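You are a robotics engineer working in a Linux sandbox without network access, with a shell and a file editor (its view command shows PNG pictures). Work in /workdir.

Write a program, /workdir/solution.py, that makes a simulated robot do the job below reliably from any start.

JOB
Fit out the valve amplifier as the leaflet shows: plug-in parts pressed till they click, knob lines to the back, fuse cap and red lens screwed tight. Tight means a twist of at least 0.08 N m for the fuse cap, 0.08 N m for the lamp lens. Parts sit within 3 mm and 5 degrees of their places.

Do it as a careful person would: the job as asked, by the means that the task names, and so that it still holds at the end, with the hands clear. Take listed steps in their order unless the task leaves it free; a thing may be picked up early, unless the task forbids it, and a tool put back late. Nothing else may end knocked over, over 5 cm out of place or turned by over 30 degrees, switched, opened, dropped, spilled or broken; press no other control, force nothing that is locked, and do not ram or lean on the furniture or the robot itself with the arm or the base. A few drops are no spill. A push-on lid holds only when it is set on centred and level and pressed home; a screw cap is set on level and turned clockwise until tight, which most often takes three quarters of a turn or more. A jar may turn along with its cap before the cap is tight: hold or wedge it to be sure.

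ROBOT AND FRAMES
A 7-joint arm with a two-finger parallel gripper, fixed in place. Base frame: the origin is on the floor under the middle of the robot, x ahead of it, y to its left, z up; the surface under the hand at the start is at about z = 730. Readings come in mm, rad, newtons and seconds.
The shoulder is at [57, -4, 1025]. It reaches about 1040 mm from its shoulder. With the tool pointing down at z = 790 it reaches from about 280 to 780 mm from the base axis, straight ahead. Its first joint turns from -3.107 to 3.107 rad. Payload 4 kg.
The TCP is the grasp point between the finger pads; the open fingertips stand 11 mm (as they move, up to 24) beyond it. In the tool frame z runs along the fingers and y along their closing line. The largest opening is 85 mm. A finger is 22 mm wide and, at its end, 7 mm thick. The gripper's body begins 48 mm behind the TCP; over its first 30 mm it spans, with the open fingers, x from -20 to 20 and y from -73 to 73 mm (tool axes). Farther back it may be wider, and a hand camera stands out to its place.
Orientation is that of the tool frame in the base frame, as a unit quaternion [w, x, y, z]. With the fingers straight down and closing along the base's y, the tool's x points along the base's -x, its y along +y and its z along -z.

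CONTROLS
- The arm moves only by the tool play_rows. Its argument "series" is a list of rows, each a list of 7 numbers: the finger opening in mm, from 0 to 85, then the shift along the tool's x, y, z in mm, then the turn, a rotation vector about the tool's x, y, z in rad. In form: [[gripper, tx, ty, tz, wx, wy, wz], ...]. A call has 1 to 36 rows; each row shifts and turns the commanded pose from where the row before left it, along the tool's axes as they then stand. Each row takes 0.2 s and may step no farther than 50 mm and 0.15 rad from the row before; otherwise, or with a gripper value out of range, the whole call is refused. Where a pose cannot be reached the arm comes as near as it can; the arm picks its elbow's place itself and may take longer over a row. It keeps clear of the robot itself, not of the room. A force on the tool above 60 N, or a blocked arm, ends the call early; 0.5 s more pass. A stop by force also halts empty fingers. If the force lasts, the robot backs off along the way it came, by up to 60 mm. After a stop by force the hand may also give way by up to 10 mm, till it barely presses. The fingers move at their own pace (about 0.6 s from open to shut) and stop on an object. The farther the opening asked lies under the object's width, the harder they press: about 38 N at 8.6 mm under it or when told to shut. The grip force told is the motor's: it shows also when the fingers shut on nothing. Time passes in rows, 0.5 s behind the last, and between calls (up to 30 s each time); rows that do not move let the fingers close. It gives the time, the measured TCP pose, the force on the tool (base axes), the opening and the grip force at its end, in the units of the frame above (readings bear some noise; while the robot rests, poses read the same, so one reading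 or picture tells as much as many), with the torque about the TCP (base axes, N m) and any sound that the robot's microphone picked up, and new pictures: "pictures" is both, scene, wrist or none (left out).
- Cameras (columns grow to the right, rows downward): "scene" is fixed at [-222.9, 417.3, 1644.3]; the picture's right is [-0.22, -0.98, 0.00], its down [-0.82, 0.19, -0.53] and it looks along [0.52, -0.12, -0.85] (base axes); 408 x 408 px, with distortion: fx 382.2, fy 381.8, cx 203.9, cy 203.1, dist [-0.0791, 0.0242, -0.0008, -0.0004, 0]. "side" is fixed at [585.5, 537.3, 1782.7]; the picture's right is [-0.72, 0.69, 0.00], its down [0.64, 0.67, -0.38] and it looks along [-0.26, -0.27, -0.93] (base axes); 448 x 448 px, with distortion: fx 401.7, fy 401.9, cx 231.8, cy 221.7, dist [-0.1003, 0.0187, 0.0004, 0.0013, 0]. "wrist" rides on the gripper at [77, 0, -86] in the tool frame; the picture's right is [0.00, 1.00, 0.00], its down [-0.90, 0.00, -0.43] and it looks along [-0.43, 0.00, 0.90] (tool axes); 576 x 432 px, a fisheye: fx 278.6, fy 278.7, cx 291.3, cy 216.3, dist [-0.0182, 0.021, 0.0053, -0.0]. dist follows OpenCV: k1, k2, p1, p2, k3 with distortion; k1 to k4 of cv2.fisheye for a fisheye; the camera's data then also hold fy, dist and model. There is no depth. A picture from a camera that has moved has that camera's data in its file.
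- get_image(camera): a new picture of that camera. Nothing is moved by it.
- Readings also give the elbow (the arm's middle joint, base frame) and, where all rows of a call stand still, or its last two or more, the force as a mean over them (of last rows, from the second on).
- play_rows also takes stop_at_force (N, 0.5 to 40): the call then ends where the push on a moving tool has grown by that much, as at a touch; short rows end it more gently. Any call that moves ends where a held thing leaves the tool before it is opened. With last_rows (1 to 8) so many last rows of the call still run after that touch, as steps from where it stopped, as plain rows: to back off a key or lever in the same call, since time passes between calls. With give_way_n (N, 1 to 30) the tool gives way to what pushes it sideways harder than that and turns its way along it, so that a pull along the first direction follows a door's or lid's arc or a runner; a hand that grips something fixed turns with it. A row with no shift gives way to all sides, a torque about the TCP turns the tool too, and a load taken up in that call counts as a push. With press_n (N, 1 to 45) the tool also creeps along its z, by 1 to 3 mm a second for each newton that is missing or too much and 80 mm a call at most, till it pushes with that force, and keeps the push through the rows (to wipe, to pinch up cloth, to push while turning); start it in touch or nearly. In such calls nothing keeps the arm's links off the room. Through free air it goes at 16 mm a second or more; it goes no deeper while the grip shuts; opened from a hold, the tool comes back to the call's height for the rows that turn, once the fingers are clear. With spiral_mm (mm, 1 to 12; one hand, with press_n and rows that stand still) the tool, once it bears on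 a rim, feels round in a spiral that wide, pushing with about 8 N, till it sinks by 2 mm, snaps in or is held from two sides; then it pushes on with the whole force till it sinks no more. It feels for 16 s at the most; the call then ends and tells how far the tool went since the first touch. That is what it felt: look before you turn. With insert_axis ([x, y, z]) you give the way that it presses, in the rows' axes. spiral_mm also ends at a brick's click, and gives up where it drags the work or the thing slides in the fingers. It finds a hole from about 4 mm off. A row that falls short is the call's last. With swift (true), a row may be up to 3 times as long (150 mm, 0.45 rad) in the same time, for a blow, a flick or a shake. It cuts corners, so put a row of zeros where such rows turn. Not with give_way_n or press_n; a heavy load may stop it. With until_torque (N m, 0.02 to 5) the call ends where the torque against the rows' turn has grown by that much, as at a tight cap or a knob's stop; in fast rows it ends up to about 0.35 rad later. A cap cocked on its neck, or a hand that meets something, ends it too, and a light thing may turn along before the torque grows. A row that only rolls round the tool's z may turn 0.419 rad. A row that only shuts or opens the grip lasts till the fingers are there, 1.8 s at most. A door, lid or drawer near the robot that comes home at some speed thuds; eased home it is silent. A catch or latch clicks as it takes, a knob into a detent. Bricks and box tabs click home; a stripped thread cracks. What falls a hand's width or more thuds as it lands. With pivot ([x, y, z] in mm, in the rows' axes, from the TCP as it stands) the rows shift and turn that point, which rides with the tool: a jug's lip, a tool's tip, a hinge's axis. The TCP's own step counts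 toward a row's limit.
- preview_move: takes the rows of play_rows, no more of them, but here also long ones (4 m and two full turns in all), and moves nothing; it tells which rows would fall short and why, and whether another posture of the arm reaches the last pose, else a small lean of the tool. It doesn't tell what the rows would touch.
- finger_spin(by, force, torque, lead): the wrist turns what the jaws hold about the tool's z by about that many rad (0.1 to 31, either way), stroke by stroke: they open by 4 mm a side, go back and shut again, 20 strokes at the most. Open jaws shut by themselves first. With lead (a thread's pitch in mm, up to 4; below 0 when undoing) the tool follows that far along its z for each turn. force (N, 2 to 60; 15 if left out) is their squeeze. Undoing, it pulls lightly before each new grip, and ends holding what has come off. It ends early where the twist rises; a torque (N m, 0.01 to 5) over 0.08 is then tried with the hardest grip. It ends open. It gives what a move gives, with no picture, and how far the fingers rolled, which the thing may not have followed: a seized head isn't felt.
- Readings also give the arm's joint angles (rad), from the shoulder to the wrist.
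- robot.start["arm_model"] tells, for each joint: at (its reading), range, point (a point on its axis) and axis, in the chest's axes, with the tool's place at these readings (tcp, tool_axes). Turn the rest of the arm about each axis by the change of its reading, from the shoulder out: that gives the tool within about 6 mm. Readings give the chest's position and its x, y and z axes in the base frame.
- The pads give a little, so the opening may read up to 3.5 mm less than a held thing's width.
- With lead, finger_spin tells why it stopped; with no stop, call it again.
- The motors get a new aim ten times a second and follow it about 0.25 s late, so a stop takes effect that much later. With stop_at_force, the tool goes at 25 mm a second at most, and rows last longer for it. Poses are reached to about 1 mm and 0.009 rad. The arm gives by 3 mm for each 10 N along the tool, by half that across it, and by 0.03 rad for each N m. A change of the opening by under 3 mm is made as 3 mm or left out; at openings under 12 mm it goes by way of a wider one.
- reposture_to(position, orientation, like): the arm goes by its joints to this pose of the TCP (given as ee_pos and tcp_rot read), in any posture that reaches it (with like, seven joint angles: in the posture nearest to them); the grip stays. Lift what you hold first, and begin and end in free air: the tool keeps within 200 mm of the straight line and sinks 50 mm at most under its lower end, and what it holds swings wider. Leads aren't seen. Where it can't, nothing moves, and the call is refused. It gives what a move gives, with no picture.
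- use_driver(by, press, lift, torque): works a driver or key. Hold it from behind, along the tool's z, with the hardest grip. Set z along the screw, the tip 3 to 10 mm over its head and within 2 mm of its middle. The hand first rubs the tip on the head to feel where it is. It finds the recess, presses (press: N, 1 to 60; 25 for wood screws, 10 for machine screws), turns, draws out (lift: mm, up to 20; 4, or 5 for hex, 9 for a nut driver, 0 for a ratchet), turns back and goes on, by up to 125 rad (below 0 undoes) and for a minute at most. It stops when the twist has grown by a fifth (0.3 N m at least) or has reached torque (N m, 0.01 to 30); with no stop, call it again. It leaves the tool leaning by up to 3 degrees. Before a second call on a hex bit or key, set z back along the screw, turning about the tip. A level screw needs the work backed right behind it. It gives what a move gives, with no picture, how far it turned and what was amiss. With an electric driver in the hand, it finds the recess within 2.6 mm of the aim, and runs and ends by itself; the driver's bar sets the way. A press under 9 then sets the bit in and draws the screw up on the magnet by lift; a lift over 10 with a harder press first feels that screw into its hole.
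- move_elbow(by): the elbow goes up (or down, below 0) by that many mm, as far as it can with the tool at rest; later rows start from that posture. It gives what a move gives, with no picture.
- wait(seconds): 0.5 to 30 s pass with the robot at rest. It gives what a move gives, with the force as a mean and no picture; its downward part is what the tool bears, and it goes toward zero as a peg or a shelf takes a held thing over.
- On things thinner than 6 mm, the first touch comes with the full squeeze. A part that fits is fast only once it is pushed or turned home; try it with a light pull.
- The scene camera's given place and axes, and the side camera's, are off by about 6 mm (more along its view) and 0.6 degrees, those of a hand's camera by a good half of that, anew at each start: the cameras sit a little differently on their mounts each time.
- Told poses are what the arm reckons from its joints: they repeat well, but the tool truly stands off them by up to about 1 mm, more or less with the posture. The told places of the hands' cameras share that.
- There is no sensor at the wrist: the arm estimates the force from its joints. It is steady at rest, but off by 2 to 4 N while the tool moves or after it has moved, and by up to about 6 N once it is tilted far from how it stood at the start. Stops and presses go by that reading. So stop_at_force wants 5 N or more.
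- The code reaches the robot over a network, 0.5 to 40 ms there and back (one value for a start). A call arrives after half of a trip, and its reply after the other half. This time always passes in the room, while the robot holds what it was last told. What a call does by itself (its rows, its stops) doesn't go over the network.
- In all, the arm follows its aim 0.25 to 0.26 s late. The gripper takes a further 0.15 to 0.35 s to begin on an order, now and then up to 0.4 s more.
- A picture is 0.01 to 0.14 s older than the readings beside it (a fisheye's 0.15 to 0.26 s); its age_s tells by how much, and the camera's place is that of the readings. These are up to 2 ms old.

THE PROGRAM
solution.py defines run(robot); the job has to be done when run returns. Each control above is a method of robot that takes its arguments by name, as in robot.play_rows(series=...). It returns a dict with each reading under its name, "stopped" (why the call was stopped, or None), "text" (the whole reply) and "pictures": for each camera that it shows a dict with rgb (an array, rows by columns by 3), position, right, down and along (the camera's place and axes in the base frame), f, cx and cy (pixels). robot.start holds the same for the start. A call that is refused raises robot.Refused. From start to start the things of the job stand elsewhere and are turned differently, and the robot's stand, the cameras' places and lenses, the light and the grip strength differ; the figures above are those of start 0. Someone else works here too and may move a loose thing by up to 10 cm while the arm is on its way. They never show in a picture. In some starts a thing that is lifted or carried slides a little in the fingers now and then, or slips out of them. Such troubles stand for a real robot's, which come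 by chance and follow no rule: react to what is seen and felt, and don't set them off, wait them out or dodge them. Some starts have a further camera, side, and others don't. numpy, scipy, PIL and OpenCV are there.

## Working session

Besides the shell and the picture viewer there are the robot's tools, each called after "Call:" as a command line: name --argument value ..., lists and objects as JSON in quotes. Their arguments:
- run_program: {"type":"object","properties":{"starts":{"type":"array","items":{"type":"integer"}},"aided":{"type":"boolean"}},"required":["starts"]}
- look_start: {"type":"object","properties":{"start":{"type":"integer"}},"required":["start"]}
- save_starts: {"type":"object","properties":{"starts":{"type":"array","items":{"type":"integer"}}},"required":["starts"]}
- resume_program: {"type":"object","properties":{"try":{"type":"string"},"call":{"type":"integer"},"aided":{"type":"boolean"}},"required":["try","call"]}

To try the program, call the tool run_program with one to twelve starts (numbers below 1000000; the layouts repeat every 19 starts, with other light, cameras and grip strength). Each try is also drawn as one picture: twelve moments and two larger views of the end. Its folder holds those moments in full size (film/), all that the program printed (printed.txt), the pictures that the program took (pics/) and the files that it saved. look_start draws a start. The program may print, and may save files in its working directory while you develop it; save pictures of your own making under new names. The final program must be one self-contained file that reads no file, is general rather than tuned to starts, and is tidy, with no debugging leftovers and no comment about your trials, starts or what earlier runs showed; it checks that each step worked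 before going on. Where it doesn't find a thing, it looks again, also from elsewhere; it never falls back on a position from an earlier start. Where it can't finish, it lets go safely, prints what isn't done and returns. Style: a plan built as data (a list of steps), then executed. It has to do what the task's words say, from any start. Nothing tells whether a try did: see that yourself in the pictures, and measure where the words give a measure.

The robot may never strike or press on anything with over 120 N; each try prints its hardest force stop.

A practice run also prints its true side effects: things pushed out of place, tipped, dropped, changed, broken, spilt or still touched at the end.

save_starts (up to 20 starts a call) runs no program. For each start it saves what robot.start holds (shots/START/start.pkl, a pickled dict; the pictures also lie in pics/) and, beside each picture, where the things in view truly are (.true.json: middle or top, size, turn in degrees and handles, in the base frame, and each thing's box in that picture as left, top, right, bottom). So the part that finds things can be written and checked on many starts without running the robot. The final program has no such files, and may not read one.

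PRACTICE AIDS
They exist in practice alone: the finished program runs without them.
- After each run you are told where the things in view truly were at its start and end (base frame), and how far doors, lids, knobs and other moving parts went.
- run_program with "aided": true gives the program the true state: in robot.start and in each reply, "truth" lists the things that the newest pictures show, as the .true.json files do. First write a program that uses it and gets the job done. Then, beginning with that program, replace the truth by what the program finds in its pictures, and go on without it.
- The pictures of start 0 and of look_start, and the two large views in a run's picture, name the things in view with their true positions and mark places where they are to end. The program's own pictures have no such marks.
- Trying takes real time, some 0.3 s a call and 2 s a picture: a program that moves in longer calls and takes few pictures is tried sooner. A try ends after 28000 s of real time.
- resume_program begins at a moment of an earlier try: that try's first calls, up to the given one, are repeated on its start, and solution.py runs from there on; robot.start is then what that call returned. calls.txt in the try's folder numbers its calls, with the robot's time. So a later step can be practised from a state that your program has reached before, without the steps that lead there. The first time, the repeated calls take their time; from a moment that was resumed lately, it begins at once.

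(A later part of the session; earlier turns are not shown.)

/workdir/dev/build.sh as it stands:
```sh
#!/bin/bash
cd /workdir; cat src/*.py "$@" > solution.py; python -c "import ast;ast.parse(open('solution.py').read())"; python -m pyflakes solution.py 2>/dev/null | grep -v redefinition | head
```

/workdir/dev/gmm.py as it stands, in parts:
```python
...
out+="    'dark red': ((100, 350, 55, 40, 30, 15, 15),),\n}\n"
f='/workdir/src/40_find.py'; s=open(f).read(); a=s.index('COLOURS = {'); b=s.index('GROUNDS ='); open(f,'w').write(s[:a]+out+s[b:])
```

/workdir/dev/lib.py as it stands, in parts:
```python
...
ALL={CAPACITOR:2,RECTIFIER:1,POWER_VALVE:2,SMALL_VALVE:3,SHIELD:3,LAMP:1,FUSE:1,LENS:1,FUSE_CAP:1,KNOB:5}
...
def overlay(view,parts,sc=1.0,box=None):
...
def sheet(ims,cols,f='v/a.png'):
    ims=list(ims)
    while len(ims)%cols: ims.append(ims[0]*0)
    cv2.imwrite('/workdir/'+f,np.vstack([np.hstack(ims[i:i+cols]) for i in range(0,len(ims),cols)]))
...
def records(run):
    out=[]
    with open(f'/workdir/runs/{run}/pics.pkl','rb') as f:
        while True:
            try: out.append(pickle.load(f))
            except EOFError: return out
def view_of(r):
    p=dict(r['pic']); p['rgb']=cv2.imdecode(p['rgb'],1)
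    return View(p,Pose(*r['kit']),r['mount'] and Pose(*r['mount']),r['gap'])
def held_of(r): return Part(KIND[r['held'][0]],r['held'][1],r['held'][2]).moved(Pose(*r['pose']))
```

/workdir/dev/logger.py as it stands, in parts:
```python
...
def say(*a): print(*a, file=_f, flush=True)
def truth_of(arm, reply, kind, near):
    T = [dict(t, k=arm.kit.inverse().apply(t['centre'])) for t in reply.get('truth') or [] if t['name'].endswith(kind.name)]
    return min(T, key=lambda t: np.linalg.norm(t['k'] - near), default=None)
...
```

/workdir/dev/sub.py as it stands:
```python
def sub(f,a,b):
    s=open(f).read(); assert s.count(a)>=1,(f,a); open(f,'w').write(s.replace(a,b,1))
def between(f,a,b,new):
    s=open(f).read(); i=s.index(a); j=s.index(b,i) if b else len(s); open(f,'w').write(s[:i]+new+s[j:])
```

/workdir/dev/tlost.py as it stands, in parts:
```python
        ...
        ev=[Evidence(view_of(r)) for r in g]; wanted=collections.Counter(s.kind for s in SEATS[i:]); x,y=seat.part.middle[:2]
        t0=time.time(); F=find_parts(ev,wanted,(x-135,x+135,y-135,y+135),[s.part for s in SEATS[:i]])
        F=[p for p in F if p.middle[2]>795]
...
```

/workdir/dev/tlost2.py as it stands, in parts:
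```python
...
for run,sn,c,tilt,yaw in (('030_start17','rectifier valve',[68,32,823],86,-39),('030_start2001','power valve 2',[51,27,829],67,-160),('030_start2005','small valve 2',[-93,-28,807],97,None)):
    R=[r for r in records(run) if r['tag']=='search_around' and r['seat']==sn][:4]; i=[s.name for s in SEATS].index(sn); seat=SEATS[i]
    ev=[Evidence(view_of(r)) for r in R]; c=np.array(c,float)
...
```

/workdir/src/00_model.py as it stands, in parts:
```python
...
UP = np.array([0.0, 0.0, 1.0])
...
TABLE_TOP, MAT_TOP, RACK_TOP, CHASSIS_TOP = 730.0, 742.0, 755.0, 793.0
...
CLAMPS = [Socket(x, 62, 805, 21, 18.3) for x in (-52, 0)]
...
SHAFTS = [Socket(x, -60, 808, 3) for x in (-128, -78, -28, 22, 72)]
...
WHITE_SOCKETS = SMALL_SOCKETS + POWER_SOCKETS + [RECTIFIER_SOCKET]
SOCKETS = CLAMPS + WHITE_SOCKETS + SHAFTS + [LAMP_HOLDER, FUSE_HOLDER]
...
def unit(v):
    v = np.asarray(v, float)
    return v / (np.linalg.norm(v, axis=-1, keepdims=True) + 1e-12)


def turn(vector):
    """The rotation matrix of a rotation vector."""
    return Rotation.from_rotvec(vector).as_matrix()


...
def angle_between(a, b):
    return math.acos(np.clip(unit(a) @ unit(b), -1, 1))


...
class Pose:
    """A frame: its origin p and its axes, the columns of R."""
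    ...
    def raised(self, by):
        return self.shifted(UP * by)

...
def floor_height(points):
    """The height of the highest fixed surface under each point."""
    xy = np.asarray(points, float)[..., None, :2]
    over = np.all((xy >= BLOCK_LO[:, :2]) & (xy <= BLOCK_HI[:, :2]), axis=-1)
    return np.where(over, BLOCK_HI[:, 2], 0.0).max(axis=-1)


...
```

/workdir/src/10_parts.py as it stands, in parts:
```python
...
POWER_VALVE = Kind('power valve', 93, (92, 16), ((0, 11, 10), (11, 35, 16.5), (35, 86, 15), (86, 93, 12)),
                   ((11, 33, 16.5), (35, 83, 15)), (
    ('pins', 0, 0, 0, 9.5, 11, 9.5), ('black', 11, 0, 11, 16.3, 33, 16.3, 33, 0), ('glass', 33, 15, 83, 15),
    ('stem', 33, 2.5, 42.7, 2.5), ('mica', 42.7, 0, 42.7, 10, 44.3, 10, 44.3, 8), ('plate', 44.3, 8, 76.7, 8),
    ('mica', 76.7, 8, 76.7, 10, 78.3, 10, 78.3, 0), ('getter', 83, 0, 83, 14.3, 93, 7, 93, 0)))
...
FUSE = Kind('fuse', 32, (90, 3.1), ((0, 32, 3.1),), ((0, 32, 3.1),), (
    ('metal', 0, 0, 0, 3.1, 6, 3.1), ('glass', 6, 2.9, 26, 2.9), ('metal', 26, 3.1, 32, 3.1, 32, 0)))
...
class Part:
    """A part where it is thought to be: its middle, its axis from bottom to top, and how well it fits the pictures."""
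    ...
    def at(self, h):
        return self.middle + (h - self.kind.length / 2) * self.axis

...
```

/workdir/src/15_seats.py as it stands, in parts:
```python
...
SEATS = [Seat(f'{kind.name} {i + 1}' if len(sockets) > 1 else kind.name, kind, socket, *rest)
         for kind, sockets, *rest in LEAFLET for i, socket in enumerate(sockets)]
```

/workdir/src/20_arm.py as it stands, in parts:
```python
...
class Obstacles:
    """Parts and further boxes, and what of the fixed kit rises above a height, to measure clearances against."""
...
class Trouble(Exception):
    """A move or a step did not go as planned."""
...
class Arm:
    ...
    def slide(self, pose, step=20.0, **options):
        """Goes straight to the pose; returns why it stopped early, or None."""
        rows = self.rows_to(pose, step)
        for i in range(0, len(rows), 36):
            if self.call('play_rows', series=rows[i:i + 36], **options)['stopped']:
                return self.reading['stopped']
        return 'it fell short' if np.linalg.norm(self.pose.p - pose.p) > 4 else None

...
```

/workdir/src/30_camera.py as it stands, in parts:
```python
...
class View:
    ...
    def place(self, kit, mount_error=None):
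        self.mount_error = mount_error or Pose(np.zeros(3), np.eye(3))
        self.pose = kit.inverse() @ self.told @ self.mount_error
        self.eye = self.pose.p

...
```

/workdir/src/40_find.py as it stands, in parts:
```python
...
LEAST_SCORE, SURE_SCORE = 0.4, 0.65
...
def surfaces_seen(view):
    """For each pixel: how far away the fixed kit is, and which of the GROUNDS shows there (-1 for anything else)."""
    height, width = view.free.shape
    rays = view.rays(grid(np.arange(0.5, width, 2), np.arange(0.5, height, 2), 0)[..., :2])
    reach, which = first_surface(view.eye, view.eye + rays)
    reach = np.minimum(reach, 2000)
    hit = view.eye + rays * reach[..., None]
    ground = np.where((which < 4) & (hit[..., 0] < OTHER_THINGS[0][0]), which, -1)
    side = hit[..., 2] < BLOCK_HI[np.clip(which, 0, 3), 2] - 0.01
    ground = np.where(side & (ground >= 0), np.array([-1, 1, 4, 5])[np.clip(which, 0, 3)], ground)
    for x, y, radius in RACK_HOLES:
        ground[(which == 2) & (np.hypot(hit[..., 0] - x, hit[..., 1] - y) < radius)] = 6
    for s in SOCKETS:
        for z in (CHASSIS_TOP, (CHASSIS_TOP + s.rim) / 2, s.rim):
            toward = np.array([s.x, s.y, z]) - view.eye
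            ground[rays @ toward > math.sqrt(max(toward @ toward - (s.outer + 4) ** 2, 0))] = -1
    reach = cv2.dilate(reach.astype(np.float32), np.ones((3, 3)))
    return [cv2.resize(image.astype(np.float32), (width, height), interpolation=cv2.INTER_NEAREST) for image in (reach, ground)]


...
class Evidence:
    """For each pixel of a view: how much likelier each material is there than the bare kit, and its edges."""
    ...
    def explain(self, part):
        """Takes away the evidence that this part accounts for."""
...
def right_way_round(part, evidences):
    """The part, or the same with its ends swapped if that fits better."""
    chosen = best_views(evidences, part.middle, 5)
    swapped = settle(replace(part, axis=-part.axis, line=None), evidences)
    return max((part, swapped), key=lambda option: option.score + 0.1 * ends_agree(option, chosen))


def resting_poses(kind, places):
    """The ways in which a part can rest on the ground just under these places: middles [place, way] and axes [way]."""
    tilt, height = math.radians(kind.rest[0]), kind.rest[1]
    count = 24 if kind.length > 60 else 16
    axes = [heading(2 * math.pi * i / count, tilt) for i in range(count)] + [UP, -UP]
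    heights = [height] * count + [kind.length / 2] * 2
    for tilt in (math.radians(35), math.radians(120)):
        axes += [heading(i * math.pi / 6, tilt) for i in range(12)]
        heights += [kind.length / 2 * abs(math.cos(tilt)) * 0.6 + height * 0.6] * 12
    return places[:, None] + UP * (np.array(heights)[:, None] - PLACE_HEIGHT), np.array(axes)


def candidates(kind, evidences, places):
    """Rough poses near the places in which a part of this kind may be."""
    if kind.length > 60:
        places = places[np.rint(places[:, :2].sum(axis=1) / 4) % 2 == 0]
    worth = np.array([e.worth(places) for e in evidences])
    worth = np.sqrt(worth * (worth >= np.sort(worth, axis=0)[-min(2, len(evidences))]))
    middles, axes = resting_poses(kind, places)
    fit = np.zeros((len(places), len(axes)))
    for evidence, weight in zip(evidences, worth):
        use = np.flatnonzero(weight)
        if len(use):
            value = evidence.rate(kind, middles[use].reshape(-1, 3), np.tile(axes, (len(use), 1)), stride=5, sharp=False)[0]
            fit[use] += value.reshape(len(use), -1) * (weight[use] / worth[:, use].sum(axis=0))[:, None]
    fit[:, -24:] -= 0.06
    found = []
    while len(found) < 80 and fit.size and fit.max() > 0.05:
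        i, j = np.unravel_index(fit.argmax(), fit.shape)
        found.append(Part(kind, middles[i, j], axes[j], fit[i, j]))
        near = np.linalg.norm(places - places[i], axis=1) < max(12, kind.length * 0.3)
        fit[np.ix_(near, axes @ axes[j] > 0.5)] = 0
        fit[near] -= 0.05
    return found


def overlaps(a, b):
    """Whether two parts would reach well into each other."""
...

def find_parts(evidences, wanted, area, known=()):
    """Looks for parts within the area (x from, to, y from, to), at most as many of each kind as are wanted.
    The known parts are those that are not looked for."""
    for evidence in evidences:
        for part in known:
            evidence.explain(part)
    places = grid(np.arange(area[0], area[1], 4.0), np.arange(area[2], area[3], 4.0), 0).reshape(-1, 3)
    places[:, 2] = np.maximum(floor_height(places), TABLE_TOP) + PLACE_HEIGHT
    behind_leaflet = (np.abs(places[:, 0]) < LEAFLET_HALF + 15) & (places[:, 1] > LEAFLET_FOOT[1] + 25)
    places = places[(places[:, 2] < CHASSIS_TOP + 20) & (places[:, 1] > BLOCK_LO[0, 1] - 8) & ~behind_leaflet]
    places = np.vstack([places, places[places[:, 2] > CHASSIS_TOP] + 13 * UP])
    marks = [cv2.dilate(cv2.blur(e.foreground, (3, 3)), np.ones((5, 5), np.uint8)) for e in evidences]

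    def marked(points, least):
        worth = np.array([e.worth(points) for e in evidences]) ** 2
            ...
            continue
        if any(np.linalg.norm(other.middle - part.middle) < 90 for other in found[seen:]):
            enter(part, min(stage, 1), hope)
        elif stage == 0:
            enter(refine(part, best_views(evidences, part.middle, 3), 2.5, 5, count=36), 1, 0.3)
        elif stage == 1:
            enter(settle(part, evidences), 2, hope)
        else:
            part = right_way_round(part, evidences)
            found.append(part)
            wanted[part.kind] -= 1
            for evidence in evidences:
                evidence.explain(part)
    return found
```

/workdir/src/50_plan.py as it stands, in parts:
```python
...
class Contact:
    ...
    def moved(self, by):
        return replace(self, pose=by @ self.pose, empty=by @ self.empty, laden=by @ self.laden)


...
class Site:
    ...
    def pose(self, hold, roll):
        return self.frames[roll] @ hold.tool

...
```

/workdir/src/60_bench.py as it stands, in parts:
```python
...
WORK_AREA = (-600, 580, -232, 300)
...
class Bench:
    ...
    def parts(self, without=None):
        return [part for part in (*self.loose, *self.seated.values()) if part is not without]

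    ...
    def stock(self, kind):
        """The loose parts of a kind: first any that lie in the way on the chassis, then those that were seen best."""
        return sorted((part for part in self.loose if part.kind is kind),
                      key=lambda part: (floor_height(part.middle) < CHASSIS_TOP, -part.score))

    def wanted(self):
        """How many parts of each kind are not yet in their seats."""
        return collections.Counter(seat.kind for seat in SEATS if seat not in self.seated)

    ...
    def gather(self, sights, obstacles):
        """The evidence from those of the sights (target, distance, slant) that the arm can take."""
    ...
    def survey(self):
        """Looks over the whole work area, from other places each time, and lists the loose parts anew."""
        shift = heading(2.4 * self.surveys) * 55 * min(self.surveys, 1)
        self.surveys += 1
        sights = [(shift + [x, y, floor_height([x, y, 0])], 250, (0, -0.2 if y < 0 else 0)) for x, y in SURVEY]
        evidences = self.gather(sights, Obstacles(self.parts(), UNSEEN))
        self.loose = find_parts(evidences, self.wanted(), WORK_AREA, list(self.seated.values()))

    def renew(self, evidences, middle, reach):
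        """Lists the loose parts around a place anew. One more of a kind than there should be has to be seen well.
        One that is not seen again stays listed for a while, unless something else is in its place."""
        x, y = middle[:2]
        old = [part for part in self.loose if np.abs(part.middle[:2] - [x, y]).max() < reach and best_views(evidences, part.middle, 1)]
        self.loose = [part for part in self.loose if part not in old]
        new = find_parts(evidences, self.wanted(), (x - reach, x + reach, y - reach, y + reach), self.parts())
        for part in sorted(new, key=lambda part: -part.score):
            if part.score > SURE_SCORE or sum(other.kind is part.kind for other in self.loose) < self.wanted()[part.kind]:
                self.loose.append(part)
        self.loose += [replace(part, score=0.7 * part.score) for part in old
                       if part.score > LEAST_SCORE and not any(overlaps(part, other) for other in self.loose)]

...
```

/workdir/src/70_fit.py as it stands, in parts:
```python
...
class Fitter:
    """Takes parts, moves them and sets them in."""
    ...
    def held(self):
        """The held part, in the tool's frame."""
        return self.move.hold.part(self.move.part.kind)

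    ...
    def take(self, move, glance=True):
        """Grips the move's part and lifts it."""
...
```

```bash
cd /workdir && export OMP_NUM_THREADS=1 && python - <<'E'
exec(open('dev/sub.py').read())
f='src/40_find.py'
sub(f,'''    for s in SOCKETS:
        radius = np.hypot(places[..., 0] - s.x, places[..., 1] - s.y)
        height[(radius < s.outer + (0 if s.inner else 1)) & (radius >= s.inner)] = s.rim
''','''    for s in CLAMPS + WHITE_SOCKETS:
        radius = np.hypot(places[..., 0] - s.x, places[..., 1] - s.y)
        height[(s.inner < radius) & (radius < s.outer)] = s.rim
''')
sub(f,'''    for evidence in evidences:
        for part in known:
            evidence.explain(part)
''','''    known = [*known, *(Part(FUSE, np.array([s.x, s.y, s.rim + 1 - FUSE.length / 2]), UP) for s in SHAFTS)]  # they look alike
    for evidence in evidences:
        for part in known:
            evidence.explain(part)
''')
sub(f,'''    for tilt in (math.radians(35), math.radians(120)):''','''    for tilt in np.radians([35, 62, 120]):''')
sub(f,'fit[:, -24:] -= 0.06','fit[:, -36:] -= 0.06')
E
python dev/tlost.py 030; cat dev/tfind.py dev/tinsp.py | head -70
```

```text
030_start17 rectifier valve [ 68.  32. 823.] 86 -> rectifier valve [1.2 0.1 0.4] t85 sc 0.68 9s
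030_start2001 power valve 2 [ 51.  27. 829.] 67 -> fuse cap [ 23.3 -13.7 -10.9] t10 sc 0.58 8s
030_start2005 small valve 2 [-93. -28. 807.] 97 -> small valve [-1.  -1.7 -1.6] t96 sc 0.74 4s
030_start2006 small valve 2 [-45. -15. 806.] 96 -> small valve [-0.4 -0.2 -0.9] t95 sc 0.69 4s
exec(open('/workdir/dev/lib.py').read())
from multiprocessing import Pool
cv2.setNumThreads(1)
def one(s):
    vs,T,kit=survey(s); t0=time.time()
    ev=[Evidence(v) for v in vs]; t1=time.time()
    F=find_parts(ev,{k:n+1 for k,n in ALL.items()},(-580,580,-232,260)); t2=time.time()
    out=['== %d: %d found, %.1f+%.1f s'%(s,len(F),t1-t0,t2-t1)]; used=set(); E=[]
    for t in T:
        k=KIND[t['name']]; c=[p for p in F if p.kind is k and np.linalg.norm(p.middle-t['k'])<12]
        if not c: out.append('  MISS %s %s tilt %d'%(k.name,t['k'],t['tilt'])); continue
        p=c[0]; used.add(id(p)); e=p.middle-t['k']; E.append((k.name,*e,tiltof(p)-t['tilt'],p.score))
        if np.linalg.norm(e)>3.5 or (abs(tiltof(p)-t['tilt'])>6): out.append('  off %s %s e %s tilt %d/%d sc %.2f'%(k.name,t['k'],e,tiltof(p),t['tilt'],p.score))
    for p in F:
        if id(p) not in used and not (p.kind is KNOB and p.axis[2]>.999 and 50<p.middle[0]<330 and p.middle[1]<-40): out[0]+=' | X %s %d,%d,%d %.2f'%(p.kind.name[:7],*p.middle,p.score)
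    pickle.dump([(p.kind.name,p.middle,p.axis,p.score,id(p) in used) for p in F],open(f'data/f{s}.pkl','wb'))
    return '\n'.join(out),E
if __name__=='__main__':
    for k in ALL: stencil(k)
    S=[int(a) for a in sys.argv[1:]] or STARTS; EE=[]
    with Pool(2) as P:
        for o,E in P.imap(one,S): print(o); EE+=E
    for k in ALL:
        e=np.array([x[1:] for x in EE if x[0]==k.name])
        if len(e): print(k.name,len(e),'med|e|',np.median(np.abs(e[:,:4]),0),'score',e[:,4].min().round(2),np.median(e[:,4]).round(2))
# regression on inspection views: python dev/tinsp.py [build RUN...]
exec(open('/workdir/dev/lib.py').read())
from multiprocessing import Pool
cv2.setNumThreads(1)
os.makedirs('data/insp',exist_ok=True)
def build(run):
    R=records(run); groups=[]; last=None
    for r in R:
        if r['tag']=='inspect' and r['truth']:
            v=view_of(r); aim=v.pose.R@np.array([0,-math.sin(0.2),math.cos(0.2)]); kit=Pose(*r['kit'])
            T=[dict(t,k=kit.inverse().apply(t['centre'])) for t in r['truth'] if t['name'] in KIND]
            t=min(T,key=lambda t:angle_between(t['k']-v.eye,aim))
            if angle_between(t['k']-v.eye,aim)>0.06: last=None; continue
            if last and last['seat']==r['seat'] and np.linalg.norm(last['t']['k']-t['k'])<2 and len(last['r'])<(2 if 40<t['tilt']<140 else 3): last['r'].append(r)
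            else: last=dict(seat=r['seat'],t=t,r=[r],run=run); groups.append(last)
        else: last=None
    seen=[]
    for i,g in enumerate(groups):
        if len(g['r'])<2 or sum(np.linalg.norm(g['t']['k']-k)<2 for k in seen)>=2: continue
        seen.append(g['t']['k'])
        for r in g['r']: r['truth']=None
        pickle.dump(g,open(f'data/insp/{run}_{i:02d}.pkl','wb'))
def one(f):
    g=load(f); t=g['t']; k=KIND[t['name']]; ev=[Evidence(view_of(r)) for r in g['r']]
    i=[s.name for s in SEATS].index(g['seat']); x,y=t['k'][:2]
    want=collections.Counter(s.kind for s in SEATS[i:]); want[k]=max(want[k],1)
    F=find_parts(ev,want,(x-65,x+65,y-65,y+65),[s.part for s in SEATS[:i]])
    c=[p for p in F if p.kind is k and np.linalg.norm(p.middle-t['k'])<15]
    if not c: return f,k.name,t,None,None,[(p.kind.name,round(p.score,2)) for p in F if np.linalg.norm(p.middle-t['k'])<30]
    p=c[0]; ev=[Evidence(view_of(r)) for r in g['r']]
    q=settle(replace(p,axis=-p.axis),ev)
    return f,k.name,t,(p.middle,p.axis,p.score),q.score,None
if __name__=='__main__':
    if sys.argv[1:2]==['build']:
        for r in sys.argv[2:]: build(r)
        sys.exit()
    for k in ALL: stencil(k)
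    files=sorted(f for f in glob.glob('data/insp/*.pkl') if not sys.argv[1:] or any(a in load(f)['t']['name'] for a in sys.argv[1:]))
    with Pool(2) as P: out=P.map(one,files)
    pickle.dump(out,open('data/insp_out.pkl','wb'))
    for k in ALL:
        o=[x for x in out if KIND[x[1]] is k]; ok=[x for x in o if x[3]]
        if not o: continue
        e=np.array([np.linalg.norm(x[3][0]-x[2]['k']) for x in ok]); sc=np.sort([x[3][2] for x in ok]); mg=np.sort([x[3][2]-x[4] for x in ok])
        print(k.name,len(ok),'/',len(o),'err med %.1f max %.1f'%(np.median(e),e.max()),'score',sc[:3],'%.2f'%np.median(sc),'margin',mg[:4],'%.2f'%np.median(mg))
```

```bash
cd /workdir && export OMP_NUM_THREADS=1 && python - <<'E'
exec(open('dev/sub.py').read())
f='src/40_find.py'
sub(f,'''def find_parts(evidences, wanted, area, known=()):
    """Looks for parts within the area (x from, to, y from, to), at most as many of each kind as are wanted.
    The known parts are those that are not looked for."""
    known = [*known, *(Part(FUSE, np.array([s.x, s.y, s.rim + 1 - FUSE.length / 2]), UP) for s in SHAFTS)]  # they look alike
''','''def find_parts(evidences, area, wanted, seated, elsewhere=()):
    """Looks for loose parts within the area (x from, to, y from, to), at most as many of each kind as are wanted.
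    One that is too many, together with those that are thought to be elsewhere, has to be seen well."""
    shafts = [Part(FUSE, np.array([s.x, s.y, s.rim + 1 - FUSE.length / 2]), UP) for s in SHAFTS]  # they look like fuses
    known, listed = [*seated, *elsewhere, *shafts], collections.Counter(part.kind for part in elsewhere)
''')
sub(f,'''        else:
            part = right_way_round(part, evidences)
''','''        elif wanted[part.kind] > listed[part.kind] or part.score > SURE_SCORE:
            part = right_way_round(part, evidences)
''')
f='src/60_bench.py'
sub(f,"find_parts(evidences, self.wanted(), WORK_AREA, list(self.seated.values()))","find_parts(evidences, WORK_AREA, self.wanted(), self.seated.values())")
between(f,'''        """Lists the loose parts around a place anew.''','''        x, y = middle[:2]''','''        """Lists the loose parts around a place anew. One that is not seen again stays listed for a while, unless
        something else is in its place."""
''')
between(f,'''        new = find_parts(''','''        self.loose += [replace''','''        self.loose += find_parts(evidences, (x - reach, x + reach, y - reach, y + reach), self.wanted(), self.seated.values(), self.loose)
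''')
sub(f,'''        """The loose parts of a kind: first any that lie in the way on the chassis, then those that were seen best."""
        return sorted((part for part in self.loose if part.kind is kind),
                      key=lambda part: (floor_height(part.middle) < CHASSIS_TOP, -part.score))
''','''        """The loose parts of a kind, in the order in which to try them: those that have given the least trouble,
        those that lie in the way on the chassis, those that were seen best."""
        def rank(part):
            misses = sum(np.linalg.norm(pose.p - part.middle) < 50 for pose in self.arm.barred)
            return misses, floor_height(part.middle) < CHASSIS_TOP, -part.score
        return sorted((part for part in self.loose if part.kind is kind), key=rank)
''')
sub('dev/tfind.py',"find_parts(ev,{k:n+1 for k,n in ALL.items()},(-580,580,-232,260))","find_parts(ev,(-580,580,-232,260),{k:n+1 for k,n in ALL.items()},[])")
sub('dev/tinsp.py',"find_parts(ev,want,(x-65,x+65,y-65,y+65),[s.part for s in SEATS[:i]])","find_parts(ev,(x-65,x+65,y-65,y+65),want,[s.part for s in SEATS[:i]])")
sub('dev/tlost.py',"find_parts(ev,wanted,(x-135,x+135,y-135,y+135),[s.part for s in SEATS[:i]])","find_parts(ev,(x-135,x+135,y-135,y+135),wanted,[s.part for s in SEATS[:i]],[Part(s.kind,np.array([2000.,0,750]),UP) for s in SEATS[i+1:]])")
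E
grep -n "find_parts" dev/*.py | grep -v -E "tfind|tinsp|tlost" | cut -c1-120; python dev/tlost.py 030; (time python dev/tfind.py) 2>&1 | cut -c1-250
```

```text
030_start17 rectifier valve [ 68.  32. 823.] 86 -> rectifier valve [1.2 0.1 0.4] t85 sc 0.68 9s
030_start2001 power valve 2 [ 51.  27. 829.] 67 ->  10s
030_start2005 small valve 2 [-93. -28. 807.] 97 -> small valve [-1.  -1.7 -1.6] t96 sc 0.74 4s
030_start2006 small valve 2 [-45. -15. 806.] 96 -> small valve [-0.4 -0.2 -0.9] t95 sc 0.69 4s
== 0: 20 found, 2.7+25.3 s
== 1: 20 found, 2.6+27.2 s
== 2: 20 found, 2.1+22.8 s
== 3: 20 found, 2.2+24.3 s
== 4: 21 found, 2.2+28.0 s | X valve s -61,139,769 0.48
== 5: 20 found, 2.1+27.1 s
== 6: 20 found, 2.3+25.2 s
== 7: 20 found, 2.3+28.4 s
== 8: 20 found, 2.3+26.6 s
== 9: 20 found, 2.3+27.8 s
== 13: 20 found, 2.3+27.8 s
== 14: 20 found, 2.4+28.4 s
== 16: 20 found, 2.4+32.3 s
== 17: 20 found, 2.5+30.0 s
capacitor 28 med|e| [0.6  0.66 0.64 0.  ] score 1.1 1.29
rectifier valve 14 med|e| [0.85 0.97 0.2  0.  ] score 0.78 0.91
power valve 28 med|e| [0.63 0.63 0.22 0.  ] score 0.81 0.96
small valve 42 med|e| [0.67 0.61 0.45 0.  ] score 0.48 0.93
valve shield 42 med|e| [0.66 0.55 0.2  0.  ] score 0.53 1.26
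pilot lamp 14 med|e| [0.61 0.79 0.22 0.  ] score 0.74 1.13
fuse 14 med|e| [0.64 0.99 0.2  0.  ] score 0.63 0.74
lamp lens 14 med|e| [0.54 0.64 0.36 0.  ] score 1.09 1.2
fuse cap 14 med|e| [0.52 0.61 0.2  0.  ] score 1.01 1.24
control knob 30 med|e| [0.66 0.63 0.35 0.  ] score 1.14 1.38

real	3m31.590s
user	6m35.907s
sys	0m10.611s
```

```bash
cd /workdir && export OMP_NUM_THREADS=1 && cat > dev/tlost3.py <<'E'
exec(open('/workdir/dev/lib.py').read())
run,sn,c='030_start2001','power valve 2',np.array([51.,27,829]); A=np.array([-.76,.52,.4])
R=[r for r in records(run) if r['tag']=='search_around' and r['seat']==sn]; i=[s.name for s in SEATS].index(sn); seat=SEATS[i]
def near(p): return p.kind is POWER_VALVE and np.linalg.norm(p.middle-c)<25
def d(p): return '%s a%.0f %.2f'%((p.middle-c).round(),math.degrees(angle_between(p.axis,A)),p.score)
_r=refine
def refine(p,*a,**k):
    q=_r(p,*a,**k)
    if near(p) and angle_between(p.axis,A)<1: print('  ',a[1],d(p),'->',d(q))
    return q
ev=[Evidence(view_of(r)) for r in R[:4]]; x,y=seat.part.middle[:2]
F=find_parts(ev,(x-135,x+135,y-135,y+135),{POWER_VALVE:1},[s.part for s in SEATS[:i]]); print([d(p) for p in F])
P=Part(POWER_VALVE,c,unit(A)); print([overlaps(P,s.part) for s in SEATS[:i]])
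R=[r for r in records(run) if r['tag']=='survey' and r['seat']==sn]
for j in range(0,33,11):
    ev=[Evidence(view_of(r)) for r in R[j:j+11]]
    F=find_parts(ev,(x-135,x+135,y-135,y+135),{POWER_VALVE:1},[s.part for s in SEATS[:i]]); print('survey',[d(p) for p in F])
E
python dev/tlost3.py | cut -c1-150 | head -50
```

```text
   2.5 [ -2.   4. -20.] a26 0.13 -> [ -5.   6. -15.] a26 0.07
[]
[np.False_, np.False_, np.False_, np.False_]
   2.5 [-6. 16. -4.] a32 0.13 -> [-9. 14.  6.] a26 0.14
survey ['[136.  -3. -71.] a129 0.42']
   2.5 [ 10.  -8. -20.] a32 0.11 -> [  2.  -3. -12.] a44 0.03
survey ['[106.  -5. -71.] a31 0.43']
   2.5 [-2.  4. -4.] a32 0.28 -> [-8.  5.  5.] a26 0.16
survey ['[136.   6. -71.] a127 0.50']
```

```bash
cd /workdir && export OMP_NUM_THREADS=1 && cat > dev/vhold.py <<'E'
exec(open('/workdir/dev/lib.py').read())
ims=[]
for run,seats in (('028_start2008',('small valve 1','small valve 2','power valve 1')),('030_start2006',('rectifier valve','power valve 2','capacitor 1'))):
    R=records(run)
    for sn in seats:
        H=[r for r in R if r['tag']=='hold' and r['seat']==sn]
        j=[i for i,r in enumerate(H) if floor_height(held_of(r).middle)==CHASSIS_TOP and held_of(r).axis[2]>.99][0]
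        for r in H[j-1:j+1]:
            p=held_of(r); ims.append(overlay(view_of(r),[p],box=(p.middle,130,300)))
sheet(ims,4)
E
python dev/vhold.py
```

```text
(no output)
```

View /workdir/v/a.png

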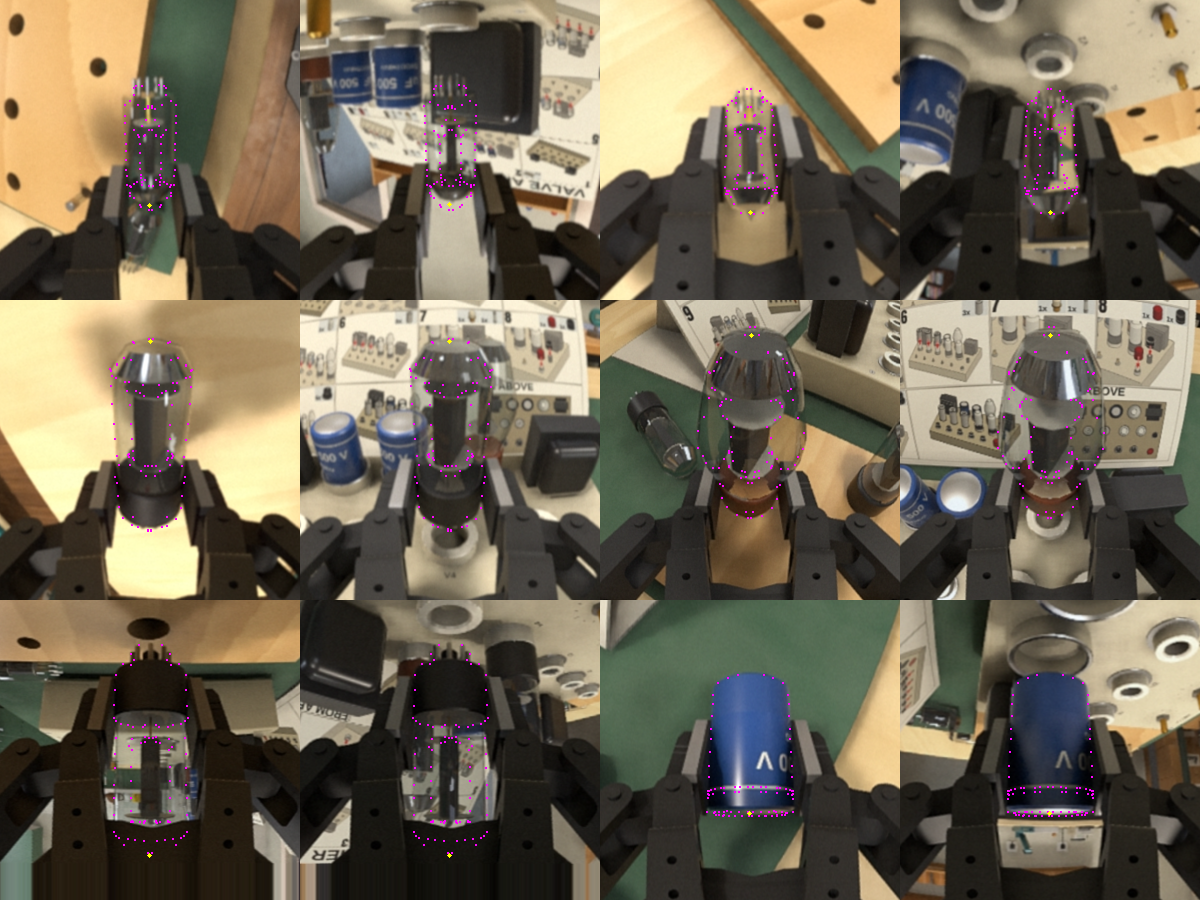

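```bash
cd /workdir && export OMP_NUM_THREADS=1 && cat > dev/inject2.py <<'E'


# ---- development: sets parts in with a tilted hand, looks at them, and pulls leaning ones out again
RNG = np.random.default_rng(5); DONE = set(); del SEATS[8:]
_insert = Fitter.insert
def insert(self, leave, seat):
    if seat not in DONE:
        DONE.add(seat); arm = self.arm; a = math.radians(np.random.default_rng(int(abs(arm.kit.p[0] * 1000 + arm.kit.p[1] * 77)) + len(DONE)).choice([-11, -7, 7, 11]))
        c = self.held.moved(arm.pose).at(12); spin = turn(arm.pose.R[:, 1] * a)
        say('  NOTE tilt %.0f' % math.degrees(a)); arm.slide(Pose(c - spin @ c, spin) @ arm.pose, stop_at_force=10)
        leave = replace(leave, pose=Pose(c - spin @ c, spin) @ leave.pose.raised(arm.pose.p[2] * 0))
    return _insert(self, leave, seat)
Fitter.insert = insert
_set_in = Fitter.set_in; PULLED = set()
def set_in(self, leave, seat):
    move = self.move; _set_in(self, leave, seat)
    part = seat.part; CUR['tag'] = 'lean'; out = unit(np.cross(part.middle - self.arm.shoulder, UP)[:2])
    self.bench.gather([(part.at(0.8 * seat.kind.length), 170, s) for s in (0.3 * out + [0, -0.15], -0.3 * out + [0, -0.15], np.zeros(2))], Obstacles(self.bench.parts()))
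    CUR['tag'] = None
    t = truth_of(self.arm, CUR['reply'], seat.kind, part.middle)
    say('  NOTE lean', t and (t['k'] - part.middle, t['tilt']))
    if t and t['tilt'] >= 3 and seat not in PULLED:
        PULLED.add(seat); part = self.bench.seated.pop(seat); self.bench.loose.append(part); say('  NOTE pull')
        self.take(replace(move, part=part, take=leave), glance=False)
        raise Trouble('it leans')
Fitter.set_in = set_in
E
dev/build.sh dev/logger.py dev/inject2.py
```

```text
(no output)
```

Call:
run_program --starts '[17,2001,2007,2009]' --aided true

```text
start 17: the program ran to its end; ended at 2033 s after 1122 calls; force stops 0; side effects: none; picture: runs/031_start17/film.png
truly, at the start (base frame, mm): small valve middle [335.0, 217.0, 752.0], turned 132.0 degrees; valve shield middle [747.0, 228.0, 756.0], turned -167.0 degrees; small valve middle [207.0, 591.0, 741.0], turned 121.0 degrees; valve shield middle [473.0, 124.0, 756.0], turned -103.0 degrees; small valve middle [360.0, 461.0, 770.0], turned -103.0 degrees; valve shield middle [760.0, 37.0, 756.0], turned 156.0 degrees; power valve middle [301.0, 513.0, 790.0], turned -45.0 degrees; power valve middle [312.0, 689.0, 746.0], turned -68.0 degrees; rectifier valve middle [415.0, 610.0, 764.0], turned 56.0 degrees; smoothing capacitor middle [725.0, 176.0, 760.0], turned -135.0 degrees; smoothing capacitor middle [840.0, 70.0, 759.0], turned 65.0 degrees; pilot lamp middle [199.0, 315.0, 736.0], turned 63.0 degrees; fuse cap middle [732.0, -4.0, 753.0], turned -45.0 degrees; lamp lens middle [684.0, -51.0, 757.0], turned -45.0 degrees; control knob middle [605.0, 28.0, 751.0], turned -20.0 degrees; control knob middle [645.0, -11.0, 751.0], turned -85.0 degrees
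truly, at the end (base frame, mm): small valve middle [452.0, 379.0, 823.0], turned 135.0 degrees; valve shield middle [747.0, 228.0, 756.0], turned -167.0 degrees; small valve middle [487.0, 343.0, 823.0], turned -90.0 degrees; valve shield middle [473.0, 124.0, 756.0], turned -103.0 degrees; small valve middle [522.0, 308.0, 823.0], turned -30.0 degrees; valve shield middle [760.0, 37.0, 756.0], turned 156.0 degrees; power valve middle [565.0, 265.0, 840.0], turned -134.0 degrees; power valve middle [605.0, 225.0, 841.0], turned -123.0 degrees; rectifier valve middle [625.0, 291.0, 849.0], turned -121.0 degrees; smoothing capacitor middle [548.0, 367.0, 820.0], turned 33.0 degrees; smoothing capacitor middle [585.0, 330.0, 821.0], turned -89.0 degrees; pilot lamp middle [199.0, 315.0, 736.0], turned 63.0 degrees; fuse cap middle [732.0, -4.0, 753.0], turned -45.0 degrees; lamp lens middle [683.0, -50.0, 757.0], turned -45.0 degrees; control knob middle [601.0, 28.0, 751.0], turned -20.0 degrees; control knob middle [642.0, -14.0, 751.0], turned -85.0 degrees
troubles 18

start 2001: the program ran to its end; ended at 1395 s after 760 calls; force stops 0; side effects: none; picture: runs/031_start2001/film.png
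truly, at the start (base frame, mm): fuse middle [174.0, 450.0, 758.0], turned -45.0 degrees; small valve middle [271.0, 358.0, 752.0], turned 127.0 degrees; valve shield middle [657.0, 207.0, 756.0], turned 139.0 degrees; small valve middle [321.0, 269.0, 752.0], turned 153.0 degrees; valve shield middle [709.0, 138.0, 756.0], turned 148.0 degrees; small valve middle [367.0, 282.0, 752.0], turned 52.0 degrees; valve shield middle [611.0, -46.0, 756.0], turned -174.0 degrees; power valve middle [425.0, 598.0, 758.0], turned 22.0 degrees; power valve middle [378.0, 648.0, 758.0], turned -18.0 degrees; rectifier valve middle [346.0, 570.0, 799.0], turned -45.0 degrees; smoothing capacitor middle [783.0, 190.0, 760.0], turned -139.0 degrees; smoothing capacitor middle [793.0, 77.0, 759.0], turned -143.0 degrees; pilot lamp middle [216.0, 346.0, 748.0], turned 161.0 degrees; fuse cap middle [726.0, 22.0, 753.0], turned 90.0 degrees; lamp lens middle [649.0, -15.0, 757.0], turned -45.0 degrees; control knob middle [570.0, 64.0, 751.0], turned -20.0 degrees
truly, at the end (base frame, mm): small valve middle [416.0, 414.0, 823.0], turned 135.0 degrees; valve shield middle [657.0, 207.0, 756.0], turned 139.0 degrees; small valve middle [488.0, 344.0, 823.0], turned -150.0 degrees; valve shield middle [709.0, 138.0, 756.0], turned 148.0 degrees; small valve middle [451.0, 378.0, 823.0], turned -90.0 degrees; valve shield middle [611.0, -46.0, 756.0], turned -174.0 degrees; power valve middle [569.0, 261.0, 841.0], turned -146.0 degrees; power valve middle [530.0, 301.0, 841.0], turned -177.0 degrees; rectifier valve middle [589.0, 326.0, 849.0], turned -58.0 degrees; smoothing capacitor middle [549.0, 366.0, 821.0], turned -1.0 degrees; smoothing capacitor middle [513.0, 402.0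, 821.0], turned -41.0 degrees; pilot lamp middle [216.0, 346.0, 748.0], turned 161.0 degrees; fuse cap middle [726.0, 22.0, 753.0], turned 90.0 degrees; lamp lens middle [649.0, -15.0, 757.0], turned -45.0 degrees; control knob middle [570.0, 64.0, 751.0], turned -20.0 degrees; control knob middle [610.0, 24.0, 751.0], turned -85.0 degrees
troubles 3

start 2007: the program ran to its end; ended at 1152 s after 575 calls; force stops 0; side effects: none; picture: runs/031_start2007/film.png
truly, at the start (base frame, mm): small valve middle [193.0, 603.0, 741.0], turned 9.0 degrees; valve shield middle [700.0, 191.0, 774.0], turned -45.0 degrees; small valve middle [481.0, 656.0, 753.0], turned 32.0 degrees; valve shield middle [756.0, 160.0, 756.0], turned -95.0 degrees; small valve middle [308.0, 355.0, 752.0], turned 66.0 degrees; valve shield middle [798.0, -59.0, 744.0], turned -71.0 degrees; power valve middle [261.0, 700.0, 746.0], turned -51.0 degrees; power valve middle [361.0, 523.0, 790.0], turned -45.0 degrees; rectifier valve middle [408.0, 677.0, 762.0], turned -7.0 degrees; smoothing capacitor middle [731.0, 273.0, 760.0], turned 141.0 degrees; smoothing capacitor middle [906.0, 198.0, 760.0], turned 142.0 degrees; pilot lamp middle [150.0, 481.0, 748.0], turned -126.0 degrees; fuse cap middle [732.0, 67.0, 753.0], turned -45.0 degrees; lamp lens middle [690.0, -2.0, 754.0], turned 50.0 degrees; control knob middle [605.0, 99.0, 751.0], turned -20.0 degrees; control knob middle [645.0, 59.0, 751.0], turned -85.0 degrees
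truly, at the end (base frame, mm): small valve middle [193.0, 603.0, 741.0], turned 9.0 degrees; valve shield middle [710.0, 147.0, 756.0], turned -2.0 degrees; small valve middle [481.0, 656.0, 753.0], turned 32.0 degrees; valve shield middle [757.0, 160.0, 756.0], turned -94.0 degrees; small valve middle [308.0, 355.0, 752.0], turned 66.0 degrees; valve shield middle [798.0, -59.0, 744.0], turned -71.0 degrees; power valve middle [261.0, 700.0, 746.0], turned -51.0 degrees; power valve middle [361.0, 523.0, 790.0], turned -45.0 degrees; rectifier valve middle [408.0, 677.0, 762.0], turned -7.0 degrees; smoothing capacitor middle [630.0, 88.0, 759.0], turned -43.0 degrees; smoothing capacitor middle [548.0, 438.0, 821.0], turned -34.0 degrees; fuse cap middle [732.0, 67.0, 753.0], turned -45.0 degrees; lamp lens middle [695.0, 4.0, 754.0], turned 58.0 degrees; control knob middle [604.0, 100.0, 751.0], turned -20.0 degrees; control knob middle [639.0, 58.0, 751.0], turned -91.0 degrees; control knob middle [652.0, 145.0, 751.0], turned 15.0 degrees
Stopped at fitting capacitor 2: the fingers did not get hold of the part. Not done: fitting capacitor 2, fitting rectifier valve, fitting power valve 1, fitting power valve 2, fitting small valve 1, fitting small valve 2, fitting small valve 3.
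troubles 22

start 2009: the program ran to its end; ended at 1198 s after 605 calls; force stops 0; side effects: amp shield2 on the floor; picture: runs/031_start2009/film.png
truly, at the start (base frame, mm): small valve middle [423.0, 562.0, 752.0], turned -157.0 degrees; valve shield middle [691.0, 128.0, 756.0], turned -83.0 degrees; small valve middle [419.0, 149.0, 752.0], turned -168.0 degrees; valve shield middle [739.0, 81.0, 774.0], turned -45.0 degrees; small valve middle [446.0, 182.0, 752.0], turned -130.0 degrees; valve shield middle [635.0, -84.0, 756.0], turned 168.0 degrees; power valve middle [301.0, 513.0, 790.0], turned -45.0 degrees; power valve middle [265.0, 625.0, 746.0], turned 125.0 degrees; rectifier valve middle [382.0, 535.0, 799.0], turned -45.0 degrees; smoothing capacitor middle [729.0, 187.0, 760.0], turned -80.0 degrees; smoothing capacitor middle [1026.0, 90.0, 748.0], turned -2.0 degrees; pilot lamp middle [165.0, 456.0, 742.0], turned -2.0 degrees; fuse cap middle [732.0, -4.0, 753.0], turned -45.0 degrees; lamp lens middle [703.0, -81.0, 754.0], turned 105.0 degrees; control knob middle [605.0, 28.0, 751.0], turned -20.0 degrees; control knob middle [645.0, -11.0, 751.0], turned -85.0 degrees
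truly, at the end (base frame, mm): small valve middle [423.0, 562.0, 752.0], turned -157.0 degrees; valve shield middle [691.0, 128.0, 756.0], turned -83.0 degrees; small valve middle [419.0, 149.0, 752.0], turned -168.0 degrees; valve shield middle [739.0, 81.0, 774.0], turned -45.0 degrees; small valve middle [446.0, 182.0, 752.0], turned -130.0 degrees; valve shield middle [996.0, -206.0, 14.0], turned 53.0 degrees; power valve middle [301.0, 513.0, 790.0], turned -45.0 degrees; power valve middle [265.0, 625.0, 746.0], turned 125.0 degrees; rectifier valve middle [382.0, 535.0, 799.0], turned -45.0 degrees; smoothing capacitor middle [548.0, 367.0, 820.0], turned 12.0 degrees; smoothing capacitor middle [624.0, 17.0, 759.0], turned -45.0 degrees; fuse cap middle [708.0, -13.0, 753.0], turned -69.0 degrees; lamp lens middle [703.0, -81.0, 754.0], turned 105.0 degrees; control knob middle [601.0, 33.0, 751.0], turned -19.0 degrees; control knob middle [646.0, -11.0, 751.0], turned -85.0 degrees; control knob middle [653.0, 76.0, 751.0], turned 15.0 degrees
Stopped at fitting capacitor 2: the fingers did not get hold of the part. Not done: fitting capacitor 2, fitting rectifier valve, fitting power valve 1, fitting power valve 2, fitting small valve 1, fitting small valve 2, fitting small valve 3.
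troubles 22
```

```bash
cd /workdir && export OMP_NUM_THREADS=1 && python dev/summ.py 031 | sed -E 's/ \| [a-z 0-9]*: (HOLD|SEATED)[^|]*//g; s/NOTE //g; s/array//g' | cut -c1-1900
```

```text
031_start17 | capacitor 1: tilt 7| capacitor 1: HOLD [-3.2, 1.7, 0.1] t9/3.9 | capacitor 1: PRESS_TOP 6.9 (20, 35)| capacitor 1: the part did not get fast | capacitor 1: that place is not free | capacitor 1: that place is not free | capacitor 1: that place is not free | capacitor 1: that place is not free | capacitor 1: lean (([-1.1,  0. , -0.2]), 0) | capacitor 2: tilt 11 | capacitor 2: the part does not go in | capacitor 2: back_out False | capacitor 2: lean (([-0.7,  0.2,  0.8]), 0) | rectifier: tilt 7| rectifier: lean (([ 2. , -6. ,  1.8]), 8) | rectifier: pull | rectifier: heard: pop| rectifier: HOLD [-4.0, 2.4, 2.7] t0/6.0 | rectifier: lean (([-0.9,  1. , -0.2]), 0) | power 1: back_out False | power 1: the arm stopped on its way: the held thing left the tool; the commanded pos | power 1: tilt 7| power 1: lean (([-0.8,  3. ,  0.3]), 3) | power 1: pull | power 1: heard: pop | power 1: the fingers did not get hold of the part | power 1: lean (([-0.8,  0.1, -0.7]), 0) | power 2: the fingers did not get hold of the part | power 2: the fingers did not get hold of the part | power 2: the fingers did not get hold of the part | power 2: the fingers did not get hold of the part | power 2: the fingers did not get hold of the part | power 2: lifting failed: None | power 2: tilt -7 | power 2: PRESS_TOP 2.3 (20, 35)| power 2: the part did not get fast | power 2: the fingers did not get hold of the part| power 2: HOLD [-4.9, 0.7, 0.1] t1/2.0 | power 2: lean (([-0.2,  0.3,  0.3]), 1) | small 1: tilt -11| small 1: the part did not get fast | small 1: lean (([-1.3,  0.5,  0.8]), 1) | small 2: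 tilt 11| small 2: lean (([-2.5,  2.7,  0.8]), 6) | small 2: pull | small 2: heard: pop| small 2: lean (([-1.1, -0.1,  0.8]), 1) | small 3: tilt -11| small 3: lean (([-3.7, -2.1,  1.8]), 8) | small 3: pull | small 3: heard: pop| small 3: the part is no longer where it was | small 3: lean (([-
031_start2001 | capacitor 1: tilt 11| capacitor 1: HOLD [9.0, -0.3, -3.1] t6/2.3 | capacitor 1: PRESS_TOP 5.3 (20, 35)| capacitor 1: the part did not get fast | capacitor 1: lean (([0.2, 0.6, 0.7]), 0) | capacitor 2: tilt -7 | capacitor 2: the part does not go in | capacitor 2: back_out False | capacitor 2: lean (([-0.9,  0.5,  0.7]), 0) | rectifier: tilt 7| rectifier: lean (([-1.8, -3.8,  0.7]), 4) | rectifier: pull | rectifier: heard: pop | rectifier: lifting failed: stopped in row 3: the held thing left the tool; the command| rectifier: lean (([-0.4,  0.5, -0.3]), 0) | power 1: tilt 7 | power 1: lean (([-0.5,  1.1,  0.2]), 0) | power 2: tilt 7 | power 2: lean (([-1.3,  1.1,  0.2]), 1) | small 1: tilt 7| small 1: lean (([-3.8, -0.9,  1.7]), 8) | small 1: pull | small 1: heard: pop| small 1: lean (([-1. ,  0.5,  0.7]), 1) | small 2: tilt -7| small 2: lean (([ 2.8, -0.9,  1.7]), 8) | small 2: pull | small 2: heard: pop| small 2: lean (([-0.8, -0.2,  0.7]), 1) | small 3: tilt -11| small 3: lean (([ 0.1, -3.1,  1.7]), 7) | small 3: pull | small 3: heard: pop| small 3: lean (([-0.6,  1.8,  0.7]), 3) | END real 677 cpu 61
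031_start2007 | capacitor 1: tilt 11 | capacitor 1: PRESS_TOP 8.3 (20, 35)| capacitor 1: the part did not get fast | capacitor 1: the fingers did not get hold of the part | capacitor 1: lean (([-0.3,  0.2,  0.9]), 0) | capacitor 2: the fingers did not get hold of the part | capacitor 2: the fingers did not get hold of the part | capacitor 2: the fingers did not get hold of the part | capacitor 2: the fingers did not get hold of the part | capacitor 2: the fingers did not get hold of the part | capacitor 2: the fingers did not get hold of the part | capacitor 2: the fingers did not get hold of the part | capacitor 2: the fingers did not get hold of the part | capacitor 2: the fingers did not get hold of the part | capacitor 2: the fingers did not get hold of the part | capacitor 2: the fingers did not get hold of the part | capacitor 2: the part seems to have been moved | capacitor 2: the fingers did not get hold of the part | capacitor 2: the fingers did not get hold of the part | capacitor 2: the fingers did not get hold of the part | capacitor 2: the fingers did not get hold of the part | capacitor 2: the fingers did not get hold of the part | capacitor 2: the fingers did not get hold of the part | capacitor 2: the fingers did not get hold of the part | capacitor 2: the fingers did not get hold of the part | END real 548 cpu 122
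031_start2009 | capacitor 1: the fingers did not get hold of the part| capacitor 1: tilt -11 | capacitor 1: the part does not go in | capacitor 1: back_out False | capacitor 1: lean (([-0.6,  0.1,  0.4]), 0) | capacitor 2: the fingers did not get hold of the part | capacitor 2: the fingers did not get hold of the part | capacitor 2: the fingers did not get hold of the part | capacitor 2: the fingers did not get hold of the part | capacitor 2: the fingers did not get hold of the part | capacitor 2: the fingers did not get hold of the part | capacitor 2: the fingers did not get hold of the part | capacitor 2: the fingers did not get hold of the part | capacitor 2: heard: thud, thud | capacitor 2: the fingers did not get hold of the part | capacitor 2: the fingers did not get hold of the part | capacitor 2: the part seems to have been moved | capacitor 2: the fingers did not get hold of the part | capacitor 2: the fingers did not get hold of the part | capacitor 2: the fingers did not get hold of the part | capacitor 2: the fingers did not get hold of the part | capacitor 2: the fingers did not get hold of the part | capacitor 2: the fingers did not get hold of the part | capacitor 2: the fingers did not get hold of the part | capacitor 2: the fingers did not get hold of the part | capacitor 2: the fingers did not get hold of the part | END real 578 cpu 128
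```

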